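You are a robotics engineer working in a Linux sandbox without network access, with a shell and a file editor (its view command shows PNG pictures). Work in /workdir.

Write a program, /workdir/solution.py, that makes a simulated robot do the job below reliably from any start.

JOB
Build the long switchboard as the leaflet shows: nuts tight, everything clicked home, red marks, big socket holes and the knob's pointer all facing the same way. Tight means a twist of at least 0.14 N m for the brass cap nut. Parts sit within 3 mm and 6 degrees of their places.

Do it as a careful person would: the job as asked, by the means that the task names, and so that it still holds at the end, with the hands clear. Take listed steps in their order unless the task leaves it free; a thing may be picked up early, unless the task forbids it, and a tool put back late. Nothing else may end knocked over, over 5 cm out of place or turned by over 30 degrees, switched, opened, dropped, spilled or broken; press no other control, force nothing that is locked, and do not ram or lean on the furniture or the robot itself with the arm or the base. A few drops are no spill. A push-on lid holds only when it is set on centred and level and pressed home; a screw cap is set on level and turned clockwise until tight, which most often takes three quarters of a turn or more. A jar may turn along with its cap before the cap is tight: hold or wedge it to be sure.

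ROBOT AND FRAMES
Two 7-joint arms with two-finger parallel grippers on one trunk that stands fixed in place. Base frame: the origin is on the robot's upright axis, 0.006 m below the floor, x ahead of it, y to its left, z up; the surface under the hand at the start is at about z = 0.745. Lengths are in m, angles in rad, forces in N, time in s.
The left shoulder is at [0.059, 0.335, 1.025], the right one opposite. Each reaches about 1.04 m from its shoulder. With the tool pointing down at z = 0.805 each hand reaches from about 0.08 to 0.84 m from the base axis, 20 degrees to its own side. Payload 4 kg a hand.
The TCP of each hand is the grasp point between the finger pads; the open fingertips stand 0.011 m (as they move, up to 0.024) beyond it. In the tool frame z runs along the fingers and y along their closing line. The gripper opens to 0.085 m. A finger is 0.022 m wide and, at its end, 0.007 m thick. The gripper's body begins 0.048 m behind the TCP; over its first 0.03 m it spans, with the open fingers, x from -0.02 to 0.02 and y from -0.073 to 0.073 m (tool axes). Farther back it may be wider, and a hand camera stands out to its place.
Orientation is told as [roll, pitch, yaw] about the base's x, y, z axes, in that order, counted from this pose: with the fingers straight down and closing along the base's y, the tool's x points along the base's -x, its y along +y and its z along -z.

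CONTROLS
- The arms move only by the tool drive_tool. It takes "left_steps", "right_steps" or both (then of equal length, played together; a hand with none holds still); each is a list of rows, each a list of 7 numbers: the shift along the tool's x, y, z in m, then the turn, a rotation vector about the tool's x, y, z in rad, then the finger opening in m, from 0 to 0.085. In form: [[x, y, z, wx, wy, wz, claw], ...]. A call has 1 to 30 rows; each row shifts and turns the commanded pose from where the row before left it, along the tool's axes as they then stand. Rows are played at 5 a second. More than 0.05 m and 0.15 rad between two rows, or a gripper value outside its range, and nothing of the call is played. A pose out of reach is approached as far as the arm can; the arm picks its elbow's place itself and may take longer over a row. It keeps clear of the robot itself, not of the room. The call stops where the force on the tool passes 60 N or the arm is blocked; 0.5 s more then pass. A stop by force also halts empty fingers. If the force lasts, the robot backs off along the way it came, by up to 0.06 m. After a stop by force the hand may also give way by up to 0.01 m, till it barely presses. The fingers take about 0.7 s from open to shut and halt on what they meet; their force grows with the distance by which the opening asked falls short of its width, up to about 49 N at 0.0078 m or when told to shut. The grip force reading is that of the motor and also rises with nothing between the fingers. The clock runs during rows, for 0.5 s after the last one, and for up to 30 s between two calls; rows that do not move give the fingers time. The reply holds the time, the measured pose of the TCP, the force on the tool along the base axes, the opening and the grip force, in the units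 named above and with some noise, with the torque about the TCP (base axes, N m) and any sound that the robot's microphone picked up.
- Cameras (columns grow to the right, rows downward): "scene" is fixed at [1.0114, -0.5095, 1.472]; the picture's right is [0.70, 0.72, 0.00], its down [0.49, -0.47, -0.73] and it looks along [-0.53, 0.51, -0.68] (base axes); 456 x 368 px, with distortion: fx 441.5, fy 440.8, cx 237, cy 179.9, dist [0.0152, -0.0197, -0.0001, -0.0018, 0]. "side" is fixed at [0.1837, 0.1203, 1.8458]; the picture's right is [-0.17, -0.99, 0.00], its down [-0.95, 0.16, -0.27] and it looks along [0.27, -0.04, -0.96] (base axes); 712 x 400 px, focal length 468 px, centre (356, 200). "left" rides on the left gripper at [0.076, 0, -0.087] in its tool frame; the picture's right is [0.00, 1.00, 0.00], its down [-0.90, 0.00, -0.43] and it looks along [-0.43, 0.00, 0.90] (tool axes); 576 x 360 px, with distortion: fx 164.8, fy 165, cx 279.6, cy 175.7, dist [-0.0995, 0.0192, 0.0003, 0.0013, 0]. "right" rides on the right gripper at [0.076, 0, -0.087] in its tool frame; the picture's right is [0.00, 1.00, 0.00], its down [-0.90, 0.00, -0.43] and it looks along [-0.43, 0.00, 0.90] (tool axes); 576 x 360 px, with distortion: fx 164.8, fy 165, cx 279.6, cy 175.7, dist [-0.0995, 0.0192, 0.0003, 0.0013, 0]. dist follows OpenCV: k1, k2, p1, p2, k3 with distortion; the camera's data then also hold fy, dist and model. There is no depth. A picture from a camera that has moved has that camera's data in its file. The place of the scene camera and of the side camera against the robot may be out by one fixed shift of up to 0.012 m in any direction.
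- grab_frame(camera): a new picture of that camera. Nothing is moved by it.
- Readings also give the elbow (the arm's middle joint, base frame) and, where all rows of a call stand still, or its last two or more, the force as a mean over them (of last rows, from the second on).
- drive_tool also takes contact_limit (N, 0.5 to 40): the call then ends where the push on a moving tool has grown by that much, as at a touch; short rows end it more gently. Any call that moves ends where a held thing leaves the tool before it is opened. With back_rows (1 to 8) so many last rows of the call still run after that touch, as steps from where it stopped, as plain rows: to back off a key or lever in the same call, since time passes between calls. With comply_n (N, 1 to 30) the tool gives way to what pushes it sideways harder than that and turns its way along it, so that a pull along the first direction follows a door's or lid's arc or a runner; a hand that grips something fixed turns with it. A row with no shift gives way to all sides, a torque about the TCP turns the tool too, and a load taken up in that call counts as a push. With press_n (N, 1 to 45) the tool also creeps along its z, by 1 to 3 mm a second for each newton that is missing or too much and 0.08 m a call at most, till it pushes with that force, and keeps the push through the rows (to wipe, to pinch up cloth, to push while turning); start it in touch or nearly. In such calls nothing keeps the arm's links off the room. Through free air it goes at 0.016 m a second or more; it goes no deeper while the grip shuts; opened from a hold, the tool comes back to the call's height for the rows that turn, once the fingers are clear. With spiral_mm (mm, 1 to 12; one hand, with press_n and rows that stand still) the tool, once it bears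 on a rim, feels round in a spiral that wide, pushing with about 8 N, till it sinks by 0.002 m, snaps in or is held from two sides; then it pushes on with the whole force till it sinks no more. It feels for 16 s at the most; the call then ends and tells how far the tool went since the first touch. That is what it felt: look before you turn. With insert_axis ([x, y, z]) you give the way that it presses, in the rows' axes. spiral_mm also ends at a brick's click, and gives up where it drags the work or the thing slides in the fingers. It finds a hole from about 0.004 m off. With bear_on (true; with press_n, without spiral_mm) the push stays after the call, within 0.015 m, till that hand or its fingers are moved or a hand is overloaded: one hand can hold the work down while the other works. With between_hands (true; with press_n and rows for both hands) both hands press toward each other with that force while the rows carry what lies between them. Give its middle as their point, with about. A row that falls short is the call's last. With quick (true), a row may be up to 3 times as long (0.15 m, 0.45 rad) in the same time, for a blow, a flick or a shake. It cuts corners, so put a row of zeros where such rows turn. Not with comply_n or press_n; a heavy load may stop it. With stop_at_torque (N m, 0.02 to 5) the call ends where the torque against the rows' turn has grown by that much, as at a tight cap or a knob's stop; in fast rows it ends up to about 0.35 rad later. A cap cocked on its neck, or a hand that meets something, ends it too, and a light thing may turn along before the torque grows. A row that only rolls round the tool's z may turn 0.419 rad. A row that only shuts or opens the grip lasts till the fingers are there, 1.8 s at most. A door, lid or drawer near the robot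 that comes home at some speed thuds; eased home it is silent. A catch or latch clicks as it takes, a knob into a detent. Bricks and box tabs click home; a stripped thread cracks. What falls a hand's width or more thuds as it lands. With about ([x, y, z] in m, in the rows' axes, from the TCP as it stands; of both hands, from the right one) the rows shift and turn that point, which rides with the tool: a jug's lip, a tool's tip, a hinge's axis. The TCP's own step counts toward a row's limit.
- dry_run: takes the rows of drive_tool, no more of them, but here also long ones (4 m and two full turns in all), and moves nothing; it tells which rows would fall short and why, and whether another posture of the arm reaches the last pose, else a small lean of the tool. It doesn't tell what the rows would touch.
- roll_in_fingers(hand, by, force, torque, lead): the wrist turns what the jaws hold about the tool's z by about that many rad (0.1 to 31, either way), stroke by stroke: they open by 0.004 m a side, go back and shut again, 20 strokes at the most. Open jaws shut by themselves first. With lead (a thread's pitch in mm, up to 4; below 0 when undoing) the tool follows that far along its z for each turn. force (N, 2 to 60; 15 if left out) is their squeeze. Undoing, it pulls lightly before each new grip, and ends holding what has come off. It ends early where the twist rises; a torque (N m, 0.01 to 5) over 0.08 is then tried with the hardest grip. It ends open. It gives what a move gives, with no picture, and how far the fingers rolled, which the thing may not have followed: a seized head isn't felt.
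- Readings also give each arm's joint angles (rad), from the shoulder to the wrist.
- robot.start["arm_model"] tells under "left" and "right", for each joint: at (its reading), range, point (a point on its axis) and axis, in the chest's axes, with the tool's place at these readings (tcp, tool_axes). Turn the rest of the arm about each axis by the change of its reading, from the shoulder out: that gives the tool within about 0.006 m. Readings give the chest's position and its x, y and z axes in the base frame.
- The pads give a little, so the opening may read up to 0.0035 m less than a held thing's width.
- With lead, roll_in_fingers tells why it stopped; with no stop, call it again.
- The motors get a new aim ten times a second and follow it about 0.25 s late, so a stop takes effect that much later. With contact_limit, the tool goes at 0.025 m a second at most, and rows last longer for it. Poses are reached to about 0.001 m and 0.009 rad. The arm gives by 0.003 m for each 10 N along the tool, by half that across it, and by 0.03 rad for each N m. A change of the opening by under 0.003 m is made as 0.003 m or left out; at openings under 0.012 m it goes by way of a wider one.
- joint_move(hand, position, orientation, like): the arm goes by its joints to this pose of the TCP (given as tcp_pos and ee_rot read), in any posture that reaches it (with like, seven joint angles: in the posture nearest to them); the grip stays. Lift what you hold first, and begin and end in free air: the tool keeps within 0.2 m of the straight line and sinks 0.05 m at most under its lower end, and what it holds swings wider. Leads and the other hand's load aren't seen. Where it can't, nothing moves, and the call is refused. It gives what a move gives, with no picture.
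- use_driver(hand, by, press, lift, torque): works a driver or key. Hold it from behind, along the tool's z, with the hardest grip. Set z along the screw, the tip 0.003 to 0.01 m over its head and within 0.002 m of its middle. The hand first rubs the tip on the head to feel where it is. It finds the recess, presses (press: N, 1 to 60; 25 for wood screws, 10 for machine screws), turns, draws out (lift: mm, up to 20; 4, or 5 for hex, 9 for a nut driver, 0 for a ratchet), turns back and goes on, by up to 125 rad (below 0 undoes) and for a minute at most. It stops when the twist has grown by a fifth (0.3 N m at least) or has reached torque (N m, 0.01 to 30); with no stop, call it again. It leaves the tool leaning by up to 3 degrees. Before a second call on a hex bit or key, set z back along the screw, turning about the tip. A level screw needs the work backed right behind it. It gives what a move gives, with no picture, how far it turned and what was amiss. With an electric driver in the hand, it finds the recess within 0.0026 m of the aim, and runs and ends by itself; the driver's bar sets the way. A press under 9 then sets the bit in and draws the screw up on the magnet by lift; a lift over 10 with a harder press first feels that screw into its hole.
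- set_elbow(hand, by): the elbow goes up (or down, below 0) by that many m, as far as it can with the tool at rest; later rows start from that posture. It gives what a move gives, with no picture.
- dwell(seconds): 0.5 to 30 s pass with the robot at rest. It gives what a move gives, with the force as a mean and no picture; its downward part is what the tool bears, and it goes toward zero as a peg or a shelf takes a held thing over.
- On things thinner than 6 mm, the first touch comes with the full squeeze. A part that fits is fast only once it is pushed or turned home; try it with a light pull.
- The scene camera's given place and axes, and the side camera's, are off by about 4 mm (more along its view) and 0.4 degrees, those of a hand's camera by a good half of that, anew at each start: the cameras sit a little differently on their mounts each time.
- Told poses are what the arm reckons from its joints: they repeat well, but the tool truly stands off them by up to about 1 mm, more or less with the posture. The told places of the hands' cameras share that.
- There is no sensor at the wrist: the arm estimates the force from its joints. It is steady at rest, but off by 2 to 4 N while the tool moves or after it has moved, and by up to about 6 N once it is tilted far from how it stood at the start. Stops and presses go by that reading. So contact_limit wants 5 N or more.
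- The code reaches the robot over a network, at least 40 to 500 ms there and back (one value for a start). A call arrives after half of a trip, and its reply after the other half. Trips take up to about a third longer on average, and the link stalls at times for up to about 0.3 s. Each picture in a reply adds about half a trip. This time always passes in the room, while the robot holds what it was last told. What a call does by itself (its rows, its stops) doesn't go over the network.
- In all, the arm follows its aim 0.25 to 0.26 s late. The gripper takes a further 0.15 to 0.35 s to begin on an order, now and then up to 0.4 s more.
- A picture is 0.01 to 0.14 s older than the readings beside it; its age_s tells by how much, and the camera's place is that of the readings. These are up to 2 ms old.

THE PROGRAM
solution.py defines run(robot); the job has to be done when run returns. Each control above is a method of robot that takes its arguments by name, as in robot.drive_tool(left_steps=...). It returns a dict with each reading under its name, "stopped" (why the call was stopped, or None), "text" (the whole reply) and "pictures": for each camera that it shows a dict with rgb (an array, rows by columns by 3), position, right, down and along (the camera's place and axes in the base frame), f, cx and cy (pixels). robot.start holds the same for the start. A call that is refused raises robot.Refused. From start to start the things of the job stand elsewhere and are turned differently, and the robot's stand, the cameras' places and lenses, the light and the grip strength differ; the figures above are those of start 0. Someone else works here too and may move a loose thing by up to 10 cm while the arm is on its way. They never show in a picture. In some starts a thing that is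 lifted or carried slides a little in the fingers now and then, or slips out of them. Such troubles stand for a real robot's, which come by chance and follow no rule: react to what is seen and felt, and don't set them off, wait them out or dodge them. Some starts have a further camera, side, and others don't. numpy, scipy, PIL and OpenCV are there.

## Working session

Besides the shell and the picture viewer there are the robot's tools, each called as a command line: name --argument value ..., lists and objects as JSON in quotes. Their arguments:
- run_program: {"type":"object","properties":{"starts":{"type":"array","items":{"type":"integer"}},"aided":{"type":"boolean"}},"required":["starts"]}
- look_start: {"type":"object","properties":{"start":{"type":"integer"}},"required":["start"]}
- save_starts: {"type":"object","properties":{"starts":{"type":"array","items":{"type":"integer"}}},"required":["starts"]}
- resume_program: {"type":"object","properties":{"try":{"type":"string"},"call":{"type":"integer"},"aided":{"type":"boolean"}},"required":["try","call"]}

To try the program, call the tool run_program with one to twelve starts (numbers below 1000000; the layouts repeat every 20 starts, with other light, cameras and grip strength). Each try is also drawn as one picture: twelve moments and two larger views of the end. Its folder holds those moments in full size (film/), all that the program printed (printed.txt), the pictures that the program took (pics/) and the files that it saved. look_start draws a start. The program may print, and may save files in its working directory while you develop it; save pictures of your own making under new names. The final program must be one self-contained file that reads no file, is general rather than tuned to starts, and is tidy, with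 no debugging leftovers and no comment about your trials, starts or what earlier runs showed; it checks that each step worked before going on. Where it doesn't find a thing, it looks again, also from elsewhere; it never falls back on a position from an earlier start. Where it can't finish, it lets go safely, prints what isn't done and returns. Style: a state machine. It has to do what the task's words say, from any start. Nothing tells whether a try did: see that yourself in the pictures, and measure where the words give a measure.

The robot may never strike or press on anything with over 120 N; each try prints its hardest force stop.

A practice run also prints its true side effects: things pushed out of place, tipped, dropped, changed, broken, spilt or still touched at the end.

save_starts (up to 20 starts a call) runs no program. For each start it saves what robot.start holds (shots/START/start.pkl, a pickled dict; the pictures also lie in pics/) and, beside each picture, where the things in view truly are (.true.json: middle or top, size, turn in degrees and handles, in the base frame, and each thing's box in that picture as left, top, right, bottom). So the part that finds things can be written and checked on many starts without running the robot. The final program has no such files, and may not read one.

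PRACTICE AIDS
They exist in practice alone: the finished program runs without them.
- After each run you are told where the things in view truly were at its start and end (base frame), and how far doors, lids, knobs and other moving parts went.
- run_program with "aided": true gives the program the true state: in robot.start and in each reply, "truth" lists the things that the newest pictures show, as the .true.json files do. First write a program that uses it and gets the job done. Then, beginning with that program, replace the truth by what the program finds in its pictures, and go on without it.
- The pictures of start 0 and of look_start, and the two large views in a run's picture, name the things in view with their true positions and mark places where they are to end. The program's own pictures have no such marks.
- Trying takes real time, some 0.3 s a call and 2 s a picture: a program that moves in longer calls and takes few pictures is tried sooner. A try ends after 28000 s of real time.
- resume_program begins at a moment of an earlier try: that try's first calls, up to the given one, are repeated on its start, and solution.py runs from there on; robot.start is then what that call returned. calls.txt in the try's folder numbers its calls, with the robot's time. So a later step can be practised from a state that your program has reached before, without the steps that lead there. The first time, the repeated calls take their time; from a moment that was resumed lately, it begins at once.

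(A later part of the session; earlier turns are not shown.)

```bash
cd /workdir && wc -l src/*.py && ls dev runs
```

```text
   89 src/00_head.py
   60 src/05_hand_shape.py
  102 src/10_camera.py
  121 src/15_edges.py
  211 src/20_arms.py
   75 src/30_board.py
  161 src/35_shapes.py
  154 src/40_bench.py
  188 src/45_recognise.py
  112 src/50_stock.py
  191 src/55_grasps.py
 1464 total
dev:
cal.pkl
calib.py
data.py
e1.py
e2.py
e3.py
e4.py
e5.py
e6.py
e7.py
e8.py
e9.py
lg.sh
p1.py
r1.py
r2.py
r3.py
r4.py
show.py
truth.py
x2.py
xlib.py

runs:
002_start3
003_start0
004_start0
005_start0
006_start19
006_start3
007_start0
007_start1
007_start10
007_start12
007_start13
007_start14
007_start3
007_start5
007_start6
007_start7
007_start8
007_start9
008_start18
008_start2
009_start2
010_start2
011_start2
012_start2
013_start2
014_start2
015_start2
016_start2
```

```bash
cd /workdir && cat src/00_head.py src/05_hand_shape.py src/10_camera.py src/15_edges.py
```

```text
"""Builds the long switchboard with two arms and their hand cameras."""
import re
from dataclasses import dataclass, replace
from enum import Enum, auto
from functools import cached_property, lru_cache
from itertools import product

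import cv2
import numpy as np
from scipy import ndimage
from scipy.optimize import linear_sum_assignment
from scipy.spatial.transform import Rotation

cv2.setNumThreads(1)

MM = 0.001
HANDS = ("left", "right")
X, Y, Z = np.eye(3)


# ---------------------------------------------------------------------------
# Geometry
# ---------------------------------------------------------------------------

def ramp(values, zero, one):
    return np.clip((values - zero) / (one - zero), 0, 1)


def turn(vector):
    """Rotation matrix (or matrices) of a rotation vector in rad."""
    return Rotation.from_rotvec(vector).as_matrix()


def spin(axis, degrees):
    """Rotation matrix about a unit axis."""
    return turn(np.asarray(axis) * np.radians(degrees))


def turn_vector(matrix):
    return Rotation.from_matrix(matrix).as_rotvec()


def unit(vector):
    vector = np.asarray(vector)
    return vector / np.maximum(np.linalg.norm(vector, axis=-1, keepdims=True), 1e-12)


def degrees_between(a, b):
    return float(np.degrees(np.arccos(np.clip(unit(a) @ unit(b), -1, 1))))


class Pose:
    """A rigid placement: origin p and axes R (columns); on the left of @ it may also be a stack of them."""

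    def __init__(self, p=(0, 0, 0), R=None):
        self.p = np.array(p, float)
        self.R = np.eye(3) if R is None else np.array(R, float)

    def __matmul__(self, other):
        return Pose(self.p + self.R @ other.p, self.R @ other.R)

    def __call__(self, points):
        return np.asarray(points) @ self.R.T + self.p

    @property
    def inverse(self):
        return Pose(-self.R.T @ self.p, self.R.T)

    @property
    def tilt(self):
        return degrees_between(self.R[:, 2], Z)

    def shifted(self, by):
        return Pose(self.p + by, self.R)

    def nudged(self, step):
        """Shifted by step[:3] and turned by step[3:6], both in the outer frame."""
        return Pose(self.p + step[:3], turn(step[3:6]) @ self.R)

    def gap(self, other):
        """Distance in m and angle in degrees to another pose."""
        return (float(np.linalg.norm(self.p - other.p)),
                float(np.degrees(np.linalg.norm(turn_vector(self.R.T @ other.R)))))


def stacked(poses):
    return Pose([pose.p for pose in poses], [pose.R for pose in poses])


# ---------------------------------------------------------------------------
# The shape of a hand, in the tool frame
# ---------------------------------------------------------------------------

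WIDE_OPEN = 0.085
TOOL_DOWN = np.diag([-1.0, 1.0, -1.0])
CAMERA_ON_TOOL = np.array([0.076, 0.0, -0.087])

# Palm, body, rear block, camera, camera housing and wrist: (x from, x to, half width in y, z from, z to) in mm
HAND_BLOCKS = [(-20, 20, 30, -46, -80), (-37, 37, 37, -88, -170), (-57, -35, 18, -77, -125), (63, 98, 14, -76, -120),
               (35, 85, 45, -120, -165), (-50, 50, 50, -170, -330)]


def fingertip(opening):
    """How far the fingertips stand beyond the TCP; they swing forward as they close."""
    return float(np.sqrt(0.0571 ** 2 - (opening / 2 - 0.005) ** 2) - 0.0322)


def finger_sections(opening):
    """One finger as a chain of cross-sections: (half width in x, inner y, outer y, z) in mm."""
    half, tip = opening / 2 / MM, fingertip(opening) / MM
    return [(7, half, half + 7, tip), (11, half, half + 7, tip - 4),
            (11, half, half + 12, tip - 7), (11, half, half + 12, tip - 38),
            (19, half, half + 32, tip - 45), (20, 0, 73, -80)]


def section_corners(half_x, inner, outer, z):
    return np.array([[-half_x, inner, z], [half_x, inner, z], [half_x, outer, z], [-half_x, outer, z]]) * MM


def hand_pieces(opening):
    """The corners of the convex pieces of the hand that its own camera can see."""
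    rings = [section_corners(*section) for section in finger_sections(opening)]
    finger = [np.vstack(pair) for pair in zip(rings, rings[1:])]
    palm = np.vstack([section_corners(18, -18, 18, -46), section_corners(26, -45, 45, -80)])
    return finger + [piece * [1, -1, 1] for piece in finger] + [palm]


def mantle(first, second, pitch):
    """Points all over the solid between two rectangular cross-sections."""
    sides = np.maximum(*(np.abs(corners[2] - corners[0]) for corners in (first, second)))
    sides[2] = abs(second[0, 2] - first[0, 2])
    shares = np.stack(np.meshgrid(*(np.linspace(0, 1, int(side / pitch) + 2) for side in sides)), -1).reshape(-1, 3)
    shares = shares[(shares % 1 == 0).any(1)]
    low, high = (first[i] + shares[:, 2:] * (second[i] - first[i]) for i in (0, 2))
    return low + shares * (high - low)


@lru_cache(64)
def hand_clouds(width, opening):
    """Points on the pads and on the rest of the hand, as it closes from an opening to a width."""
    sweep = (opening - width) / 2 / MM
    rings = [section_corners(x, inner, outer + sweep * (inner > 0), z) for x, inner, outer, z in finger_sections(width)]
    pads = np.vstack([mantle(*pair, 4 * MM) for pair in zip(rings[:3], rings[1:])])
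    rest = np.vstack([mantle(*pair, 12 * MM) for pair in zip(rings[3:], rings[4:])]
                     + [mantle(*(section_corners((right - left) / 2, 0, y, z) for z in zs), (14 + (zs[0] < -150) * 12) * MM)
                        + X * (left + right) / 2 * MM for left, right, y, *zs in HAND_BLOCKS])
    return [np.vstack([half, half * [1, -1, 1]]) for half in (pads, rest)]


# ---------------------------------------------------------------------------
# Cameras
# ---------------------------------------------------------------------------

def told_camera_pose(picture):
    u, _, vt = np.linalg.svd(np.column_stack([picture[k] for k in ("right", "down", "along")]))
    return Pose(picture["position"], u @ vt)


def sample(image, pixels):
    """Bilinear look-up of an image at pixels of shape (a, b, 2)."""
    return cv2.remap(image, np.ascontiguousarray(pixels, np.float32), None, cv2.INTER_LINEAR,
                     borderMode=cv2.BORDER_REPLICATE)


def hull(pixels):
    return cv2.convexHull(np.rint(pixels).astype(np.int32))


class Camera:
    """A hand camera: its lens, where it is said to sit on the tool, and where it is found to sit."""

    def __init__(self, picture, tool):
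        self.focal = np.array([picture["f"], picture.get("fy", picture["f"])], np.float32)
        self.centre = np.array([picture["cx"], picture["cy"]], np.float32) - 0.5
        self.dist = [float(k) for k in picture.get("dist", np.zeros(5))]
        self.shape = picture["rgb"].shape[:2]
        self.told_mount = tool.inverse @ told_camera_pose(picture)
        self.mount = self.told_mount
        self.grey = np.full(3, 100, np.float32)

    def pixels(self, points):
        """Pixels of points that are given in the camera's own frame."""
        k1, k2, p1, p2, k3 = self.dist
        depth = np.maximum(points[..., 2], 0.01)
        x, y = np.clip(points[..., 0] / depth, -4, 4), np.clip(points[..., 1] / depth, -4, 4)
        r2 = x * x + y * y
        common = 1 + r2 * (k1 + r2 * (k2 + r2 * k3)) + 2 * p1 * y + 2 * p2 * x
        return np.stack([(x * common + p2 * r2) * self.focal[0] + self.centre[0],
                         (y * common + p1 * r2) * self.focal[1] + self.centre[1]], -1)

    def tones(self, rgb):
        """Lightness, yellowness and redness of each pixel, as logarithms against the grey kit board."""
        red, green, blue = np.moveaxis(np.log((rgb + np.float32(8)) / (self.grey + 8)), -1, 0)
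        return green, (red + green) / 2 - blue - 0.04, red - green

    def rays(self, pixels):
        """Unit rays through pixels, in the camera's own frame."""
        seen = ((np.asarray(pixels, float) - self.centre) / self.focal).reshape(-1, 1, 2)
        flat = cv2.undistortPointsIter(seen, np.eye(3), np.array(self.dist), None, None,
                                       (cv2.TERM_CRITERIA_COUNT, 20, 0))[:, 0]
        return unit(np.column_stack([flat, np.ones(len(flat))]))

    @cached_property
    def ray_grid(self):
        """The rays through every second pixel."""
        pixels = np.dstack(np.meshgrid(*(np.arange(0.5, n, 2) for n in self.shape[::-1])))
        return self.rays(pixels).reshape(*pixels.shape[:2], 3)


class View:
    """One picture of a hand camera, with the tool's pose and opening when it was taken."""

    def __init__(self, camera, picture, opening):
        self.camera = camera
        self.rgb = np.ascontiguousarray(picture["rgb"])
        self.tool = told_camera_pose(picture) @ camera.told_mount.inverse
        self.opening = opening
        self.evidence = None

    @property
    def eye(self):
        return self.tool @ self.camera.mount

    def project(self, points):
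        return self.camera.pixels(self.eye.inverse(points))

    def on_level(self, pixels, height):
        """Where the rays through pixels meet the level plane at this height."""
        eye = self.eye
        rays = self.camera.rays(pixels) @ eye.R.T
        return eye.p + rays * ((height - eye.p[2]) / np.minimum(rays[:, 2:], -0.02))

    def unmasked(self, margin):
        """1 where the picture shows the room and not the hand itself."""
        mask = np.zeros(self.camera.shape, np.uint8)
        mask[2:-2, 2:-2] = 1
        for piece in hand_pieces(self.opening):
            piece = ((piece[:, None] + piece) / 2).reshape(-1, 3)
            corners = self.camera.pixels(self.camera.mount.inverse(piece))
            cv2.fillConvexPoly(mask, hull(corners), 0)
        return cv2.erode(mask, np.ones((2 * margin + 1,) * 2, np.uint8))

    @cached_property
    def clear(self):
        return self.unmasked(6)

    def shows(self, pixels):
        """Which of these pixels (n, 2) lie in the picture and off the hand."""
        return sample(self.clear, np.reshape(pixels, (-1, 1, 2)))[:, 0] > 0


# ---------------------------------------------------------------------------
# Fitting known outlines to pictures
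# ---------------------------------------------------------------------------

BLUE = np.array([-0.6, -0.1, 0.9], np.float32)
ORANGE = np.array([0.9, 0.1, -0.5], np.float32)
BRIGHT = np.array([0.15, 0.45, 0.4], np.float32)


@dataclass
class Outline:
    """Points along the edges of a flat face, across which one colour mix falls off."""
    points: np.ndarray
    outward: np.ndarray
    facing: np.ndarray
    wall: np.ndarray

    def __add__(self, other):
        return Outline(*(np.concatenate([a, b]) for a, b in zip(vars(self).values(), vars(other).values())))

    def where(self, keep):
        return Outline(*(a[keep] for a in vars(self).values()))


def level_outline(points, outward, wall, hole):
    """Outline of an upward face (mm); wall is how far the face's side drops at the edge."""
    count = len(points)
    return Outline(np.array(points) * MM, np.array(outward) * (-1.0 if hole else 1.0),
                   np.tile(Z, (count, 1)), np.full(count, wall * MM))


def rectangle_outline(centre, size, wall=0.0, hole=False, corner=1.5, pitch=2.0):
    points, outward = [], []
    for out, along, across, length in ((X, Y, *size), (Y, X, *size[::-1])):
        end = length / 2 - corner
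        for t in np.linspace(-end, end, int(2 * end / pitch) + 2):
            for side in (out, -out):
                points.append(centre + side * across / 2 + along * t)
                outward.append(side)
    return level_outline(points, outward, wall, hole)


def ring(count):
    angles = np.arange(count) * 2 * np.pi / count
    return np.column_stack([np.cos(angles), np.sin(angles), np.zeros(count)])


def circle_outline(centre, diameter, wall=0.0, hole=False):
    outward = ring(max(12, int(2 * diameter)))
    return level_outline(centre + outward * diameter / 2, outward, wall, hole)


@dataclass
class Sight:
    """An outline in one view; place maps the unknowns to its (maybe scaled) pose in the camera's frame."""
    view: View
    outline: Outline
    colour: np.ndarray
    place: callable
    contrast: float = 6.0

    def match(self, unknowns, reach):
        """Model points, the pixels where their edge is found, the edge normals, and how many were sought."""
        pose, outline, camera = self.place(unknowns), self.outline, self.view.camera
        points, outward, facing = pose(outline.points), outline.outward @ pose.R.T, outline.facing @ pose.R.T
        pixels = camera.pixels(points)
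        along = unit(camera.pixels(points + np.cross(facing, outward) * 1e-4) - pixels)
        normal = along[:, ::-1] * [1, -1]
        normal *= np.sign(np.sum(normal * (camera.pixels(points + outward * 1e-4) - pixels), 1))[:, None]
        wall = np.sum(normal * (camera.pixels(points - facing * outline.wall[:, None]) - pixels), 1)
        blurred_with_wall = (wall > 0.5) & (wall < 2.5) & (reach < 3)
        keep = (self.view.shows(pixels) & (np.sum(unit(points) * facing, 1) < -0.35)
                & (unit(points)[:, 2] > 0.55) & ~blurred_with_wall)
        pixels, normal = pixels[keep], normal[keep]
        if not keep.any():
            return outline.points[keep], pixels, normal, 0
        steps = np.arange(-reach - 1, reach + 1.01, 0.5)
        profile = sample(self.view.rgb, pixels[:, None] + normal[:, None] * steps[:, None]) @ self.colour
        fall = (profile[:, :-3] - profile[:, 3:]) / 1.5
        middle = (steps[:-3] + steps[3:]) / 2
        best = np.argmax(fall[:, 1:-1] / (1 + 0.5 * (middle[1:-1] / reach) ** 2), 1) + 1
        before, peak, after = (fall[np.arange(len(best)), best + i] for i in (-1, 0, 1))
        offset = middle[best] + 0.25 * (after - before) / np.maximum(2 * peak - before - after, 1e-6)
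        found = (peak > self.contrast) & (peak >= before) & (peak >= after)
        return (outline.points[keep][found], (pixels + normal * offset[:, None])[found], normal[found],
                int(keep.sum()))


@dataclass
class Fit:
    unknowns: np.ndarray
    matched: int
    share: float
    error: float


def fit_outlines(sights, spread, reaches=(4, 4, 2, 1.5, 1.5)):
    """Robust least squares of the edge distances; spread is the prior deviation of each unknown."""
    spread = np.array(spread, float)
    scaled = np.zeros(len(spread))
    for reach in reaches:
        matches = [sight.match(scaled * spread, reach) for sight in sights]

        def distances(values):
            return np.concatenate([
                np.sum((sight.view.camera.pixels(sight.place(values * spread)(points)) - found) * normal, 1)
                for sight, (points, found, normal, _) in zip(sights, matches)])

        miss = distances(scaled)
        slope = np.column_stack([(distances(scaled + 0.01 * e) - miss) / 0.01 for e in np.eye(len(spread))])
        step = np.zeros(len(spread))
        for width in reach * np.array([1, 0.5, 0.3, 0.2]):
            weighted = slope.T / (1 + ((miss + slope @ step) / width) ** 2) / 0.5 ** 2
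            step = -np.linalg.solve(weighted @ slope + np.eye(len(spread)), weighted @ miss + scaled)
        scaled += step
    miss = np.abs(miss + slope @ step)
    close = miss[miss < 0.6]
    return Fit(scaled * spread, len(close), len(close) / max(1, sum(m[3] for m in matches)),
               float(np.sqrt(np.mean(close ** 2))) if len(close) else np.inf)
```

```bash
cd /workdir && cat src/20_arms.py src/30_board.py
```

```text
# ---------------------------------------------------------------------------
# The arms
# ---------------------------------------------------------------------------

AIM_TOLERANCE = (1.5 * MM, 1.0)
WINDING_LIMIT = 2.7
ACROSS_LIMIT = 0.27
GIVE_PER_NEWTON = 0.58 * MM


class Setback(Exception):
    """A step did not work; the message says how."""


def lean_of(R):
    """The level rotation vector that swings a tool from straight down to these axes."""
    axis = np.cross(-Z, R[..., 2])
    return unit(axis) * np.arctan2(np.linalg.norm(axis, axis=-1), -R[..., 2, 2])[..., None]


def heading_of(R):
    """The tool's turn about the upright once its lean is taken out."""
    upright = turn(-lean_of(R)) @ R
    return np.arctan2(-upright[..., 0, 1], upright[..., 1, 1])


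def wrapped(angle):
    return (angle + np.pi) % (2 * np.pi) - np.pi


def pointing_down(degrees, pitch=0.0):
    """Tool axes with this heading, pitched about the fingers' closing line."""
    return spin(Z, degrees) @ TOOL_DOWN @ spin(Y, pitch)


class Arm:
    """One arm: its readings, its camera and its moves."""

    def __init__(self, rig, name):
        self.rig, self.name = rig, name
        self.side = 1 if name == "left" else -1
        model = rig.readings["arm_model"][name]
        shoulder, elbow, wrist = np.array(model["point"])[1::2]
        self.shoulder = shoulder + rig.readings["chest position"]
        upper, fore, self.hand = np.linalg.norm(np.diff([shoulder, elbow, wrist, model["tcp"]], axis=0), axis=1)
        folded = np.sqrt(upper ** 2 + fore ** 2 + 2 * upper * fore * np.cos(model["range"][3][1]))
        self.span = (folded + 0.02, upper + fore - 0.013)
        self.shunned = []
        self.camera = Camera(rig.readings["pictures"][name], self.pose)
        self.opening = WIDE_OPEN
        self.aim = self.pose

    def reading(self, key):
        return np.array(self.rig.readings[f"{self.name}_{key}"])

    @property
    def pose(self):
        return Pose(self.reading("tcp_pos"), Rotation.from_euler("xyz", self.reading("ee_rot")).as_matrix() @ TOOL_DOWN)

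    @property
    def width(self):
        return float(np.clip(self.reading("grip_width"), 0, WIDE_OPEN))

    def to_wrist(self, p, R):
        return p - self.hand * R[..., 2] - self.shoulder

    def winding(self, p, R):
        """The heading at which the last joint stands mid-range, and how far this pose is from it."""
        reach = self.to_wrist(p, R)
        middle = np.arctan2(reach[..., 1], reach[..., 0]) + np.pi
        return middle, wrapped(heading_of(R) - middle)

    def strain(self, tools):
        """How awkward a pose, or each of a stack, is for this arm; infinite where it is out of reach."""
        reach = self.to_wrist(tools.p, tools.R)
        distance = np.linalg.norm(reach, axis=-1)
        raised = np.linalg.norm(reach + 0.05 * Z, axis=-1)
        spare = np.minimum(np.minimum(distance, raised) - self.span[0], self.span[1] - np.maximum(distance, raised))
        wound = np.abs(self.winding(tools.p, tools.R)[1])
        across = -np.minimum(self.side * tools.p[..., 1], self.side * (reach + self.shoulder)[..., 1])
        cost = ((np.arccos(np.clip(-tools.R[..., 2, 2], -1, 1)) / 0.45) ** 2 + 2 * ramp(spare, 0.04, 0)
                + 0.2 * wound + 5 * ramp(wound, 2, WINDING_LIMIT) + 3 * ramp(across, -0.2, ACROSS_LIMIT))
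        possible = (spare > 0) & (wound < WINDING_LIMIT) & (across < ACROSS_LIMIT)
        for pose in self.shunned:
            possible &= (np.linalg.norm(tools.p - pose.p, axis=-1) > 0.05) | (np.sum(tools.R * pose.R, (-1, -2)) < 2.97)
        return np.where(possible, cost, np.inf)

    def within_reach(self, tool):
        """A pose moved level, toward or away from the shoulder, until the arm reaches it with ease."""
        reach = self.to_wrist(tool.p, tool.R)
        level = np.linalg.norm(reach[:2])
        limits = np.sqrt(np.maximum(np.add(self.span, [0.02, -0.01]) ** 2 - reach[2] ** 2, 0.2 ** 2))
        return tool.shifted(reach * [1, 1, 0] * (np.clip(level, *limits) / level - 1))

    def path(self, start, stops, stride, swing):
        """Poses through these stops that turn the way round which the last joint allows."""
        middle, wound = self.winding(start.p, start.R)
        joint = -self.side * self.reading("joint angles")[6] if start is self.aim else wound
        here = np.r_[start.p, lean_of(start.R), middle + joint + wrapped(wound - joint)]
        for stop in stops:
            way = np.r_[stop.p, lean_of(stop.R), sum(self.winding(stop.p, stop.R))] - here
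            count = int(max(np.linalg.norm(way[:3]) / stride, (np.linalg.norm(way[3:6]) + abs(way[6])) / swing)) + 1
            for _ in range(count):
                here = here + way / count
                yield Pose(here[:3], turn(here[3:6]) @ turn(Z * here[6]) @ TOOL_DOWN)

    def rows(self, stops, stride=0.045, swing=0.14):
        poses = [self.aim, *self.path(self.aim, stops, stride, swing)]
        steps = [last.inverse @ pose for last, pose in zip(poses, poses[1:])]
        return [[*map(float, step.p), *map(float, turn_vector(step.R)), self.opening] for step in steps]

    def first_out_of_reach(self, stops):
        """The first pose on the way through these stops that the robot says it would not reach, or None."""
        for stride, swing in ((0.15, 0.5), (0.3, 1.0), (1.0, 2.0)):
            rows = self.rows(stops, stride, swing)
            if len(rows) <= 30:
                break
        try:
            answer = self.rig.robot.dry_run(**{f"{self.name}_steps": rows})["text"]
        except self.rig.robot.Refused:
            return None
        short = re.search(r"fall short: row (\d+)", answer)
        return short and list(self.path(self.aim, stops, stride, swing))[int(short[1]) - 1]

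    def rest(self, count):
        return [[0.0] * 6 + [self.opening]] * count

    def follow(self, rows):
        """Keep track of the commanded pose, which the next rows start from, with the readings as a check."""
        for row in rows:
            self.aim = self.aim @ Pose(row[:3], turn(row[3:6]))
        pose = self.pose
        astray = self.rig.readings["stopped"] or np.greater(pose.gap(self.aim), AIM_TOLERANCE).any()
        trust = 1.0 if astray else 0.3 if np.any(rows, 0)[:6].any() else 0.0
        self.aim = self.aim.nudged(trust * np.r_[pose.p - self.aim.p, turn_vector(pose.R @ self.aim.R.T)])

    def drive(self, rows, **options):
        return self.rig.drive({self: rows}, **options)

    def go(self, *stops, **options):
        self.rig.go({self: stops}, **options)

    def feel(self, goal, stride=3 * MM):
        """Creep toward a pose; tells how far short of it a touch stopped the tool."""
        way = unit(goal.p - self.aim.p)
        stopped = self.drive(self.rows([goal], stride, 0.03), contact_limit=6.0)["stopped"]
        return max(float((goal.p - self.pose.p) @ way), 1e-6) if stopped else 0.0

    def press(self, force, way, **options):
        """Push along a direction of the base frame and keep pushing."""
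        axis = [float(part) for part in way @ self.pose.R]
        return self.drive(self.rest(5), press_n=force, insert_axis=axis, **options)

    def ease(self, force, way):
        """Take back a push, which has left the commanded pose beyond the tool."""
        self.drive(self.rows([self.aim.shifted(-way * force * GIVE_PER_NEWTON)], 0.008) + self.rest(1))
        self.aim = self.pose

    def grip(self, opening):
        self.opening = float(np.clip(opening, 0, WIDE_OPEN))
        self.drive(self.rest(3))

    def look(self):
        picture = self.rig.robot.grab_frame(camera=self.name)["pictures"][self.name]
        return View(self.camera, picture, self.width)


class Rig:
    """The robot with its two arms and its newest readings."""

    def __init__(self, robot):
        self.robot = robot
        self.readings = robot.start
        self.arms = [Arm(self, name) for name in HANDS]

    def call(self, control, **arguments):
        try:
            self.readings = getattr(self.robot, control)(**arguments)
        except self.robot.Refused as refusal:
            raise Setback(f"{control} was refused: {refusal}") from None
        return self.readings

    def drive(self, rows, **options):
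        """Play rows for one arm or both, in as many calls as it takes."""
        count = max(map(len, rows.values()))
        for first in range(0, count, 30):
            batch = {arm: (own + arm.rest(count - len(own)))[first:first + 30] for arm, own in rows.items()}
            self.call("drive_tool", **{f"{arm.name}_steps": own for arm, own in batch.items()}, **options)
            for arm, own in batch.items():
                arm.follow(own)
            if self.readings["stopped"]:
                break
        return self.readings

    def go(self, routes, quick=False, exact=True):
        """Move through free air along a list of poses for each arm, and make sure that they got there."""
        pace = dict(stride=0.08, swing=0.26) if quick else {}
        for _ in range(3):
            rows = {arm: arm.rows(stops, **pace) + arm.rest(1) for arm, stops in routes.items()}
            stopped = self.drive(rows, quick=quick)["stopped"]
            if stopped and "left the tool" not in stopped:
                raise Setback(f"a move was {stopped}")
            gaps = {arm: np.divide(arm.pose.gap(stops[-1]), AIM_TOLERANCE).max() for arm, stops in routes.items()}
            routes = {arm: stops[-1:] for arm, stops in routes.items() if gaps[arm] > 1}
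            if not (routes and exact):
                return
            if max(gaps.values()) > 40:
                break
        raise Setback("a pose was out of reach")


# ---------------------------------------------------------------------------
# The plate and the box: x runs to the robot's right, y away from it; sizes in mm before scaling
# ---------------------------------------------------------------------------

PLATE_SIZE = (354, 76.6)
PLATE_THICKNESS = 3
STUD_X = 163
SLOTS = [("holder", -135), ("lamp", -112.5), ("switch", -90), ("switch", -67.5), ("socket", -33.75),
         ("switch", 0), ("switch", 22.5), ("socket", 56.25), ("switch", 90), ("fan", 123.75)]
CUTOUT_SIZE = dict(holder=(16.4, 32.4), lamp=(15, 21.8), switch=(12, 34.5), socket=(31.6, 34.6), fan=(36.5, 29.7))

PLATE_RIM = rectangle_outline(np.zeros(3), PLATE_SIZE, PLATE_THICKNESS, corner=8, pitch=4)
CUTOUTS = [rectangle_outline(X * x, CUTOUT_SIZE[kind], PLATE_THICKNESS, True, pitch=3) for kind, x in SLOTS]
STUD_HOLES = [circle_outline(X * STUD_X * side, 5.1, PLATE_THICKNESS, True) for side in (-1, 1)]
PLATE_EDGES = sum(CUTOUTS + STUD_HOLES, PLATE_RIM)

BOX_EDGES = rectangle_outline(np.zeros(3), (351, 73.6), 46, pitch=4) + rectangle_outline(
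    np.zeros(3), (314.6, 58), 30, True, pitch=4)


def scaled(pose, scale):
    """A pose that also scales what it places."""
    return Pose(pose.p, pose.R * scale)


def spot_plate(view, height):
    """A rough pose of the plate from its blue patch, or None."""
    rgb = view.rgb.astype(np.float32)
    blue = (rgb[..., 2] > 1.7 * rgb[..., 0] + 8) & (rgb[..., 2] > 1.3 * rgb[..., 1]) & (view.clear > 0)
    patches = cv2.findContours(cv2.morphologyEx(blue.astype(np.uint8), cv2.MORPH_CLOSE, np.ones((3, 3))),
                               cv2.RETR_EXTERNAL, cv2.CHAIN_APPROX_NONE)[0]
    for patch in sorted(patches, key=cv2.contourArea, reverse=True)[:4]:
        points = view.on_level(patch[:, 0], height)[:, :2].astype(np.float32)
        corners = cv2.boxPoints(cv2.minAreaRect(points))
        short, long = sorted(np.diff(corners[:3], axis=0), key=np.linalg.norm)
        if np.allclose(np.linalg.norm([long, short], axis=1) / MM / PLATE_SIZE, 1, atol=0.17):
            along = unit([*long, 0]) * -np.sign(long[1])
            return Pose([*corners.mean(0), height], np.column_stack([along, np.cross(Z, along), Z]))
    return None


def seeing(views, pose, outline, share=0.2):
    return [view for view in views if view.shows(view.project(pose(outline.points))).mean() > share]


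def calibrate(views, plate, scale, outline, reaches):
    """Fit the plate's pose, the kit's scale and the cameras' seats on the hands to many views."""
    cameras = list(dict.fromkeys(view.camera for view in views))

    def place(view):
        first = 7 + 6 * cameras.index(view.camera)
        return lambda x: ((view.tool @ view.camera.mount.nudged(x[first:first + 6])).inverse
                          @ scaled(plate.nudged(x), scale + x[6]))

    sights = [Sight(view, outline, BLUE, place(view)) for view in seeing(views, plate, outline)]
    fit = fit_outlines(sights, [0.01] * 3 + [0.001, 0.001, 0.02, 0.03] + ([0.003] * 3 + [0.005] * 3) * len(cameras),
                       reaches)
    for camera, step in zip(cameras, fit.unknowns[7:].reshape(-1, 6)):
        camera.mount = camera.mount.nudged(step)
    for view in views:
        vars(view).pop("clear", None)
    return plate.nudged(fit.unknowns), scale + fit.unknowns[6], fit


def refit(views, pose, scale, edges, spread, reaches=(4, 3, 2, 1.5)):
    """A pose fitted anew to pairs of an outline and its colour, with the fit's quality."""
    def place(view):
        to_camera = view.eye.inverse
        return lambda x: to_camera @ scaled(pose.nudged(x), scale)

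    fit = fit_outlines([Sight(view, outline, colour, place(view)) for view in views for outline, colour in edges],
                       spread, reaches)
    return pose.nudged(fit.unknowns), fit
```

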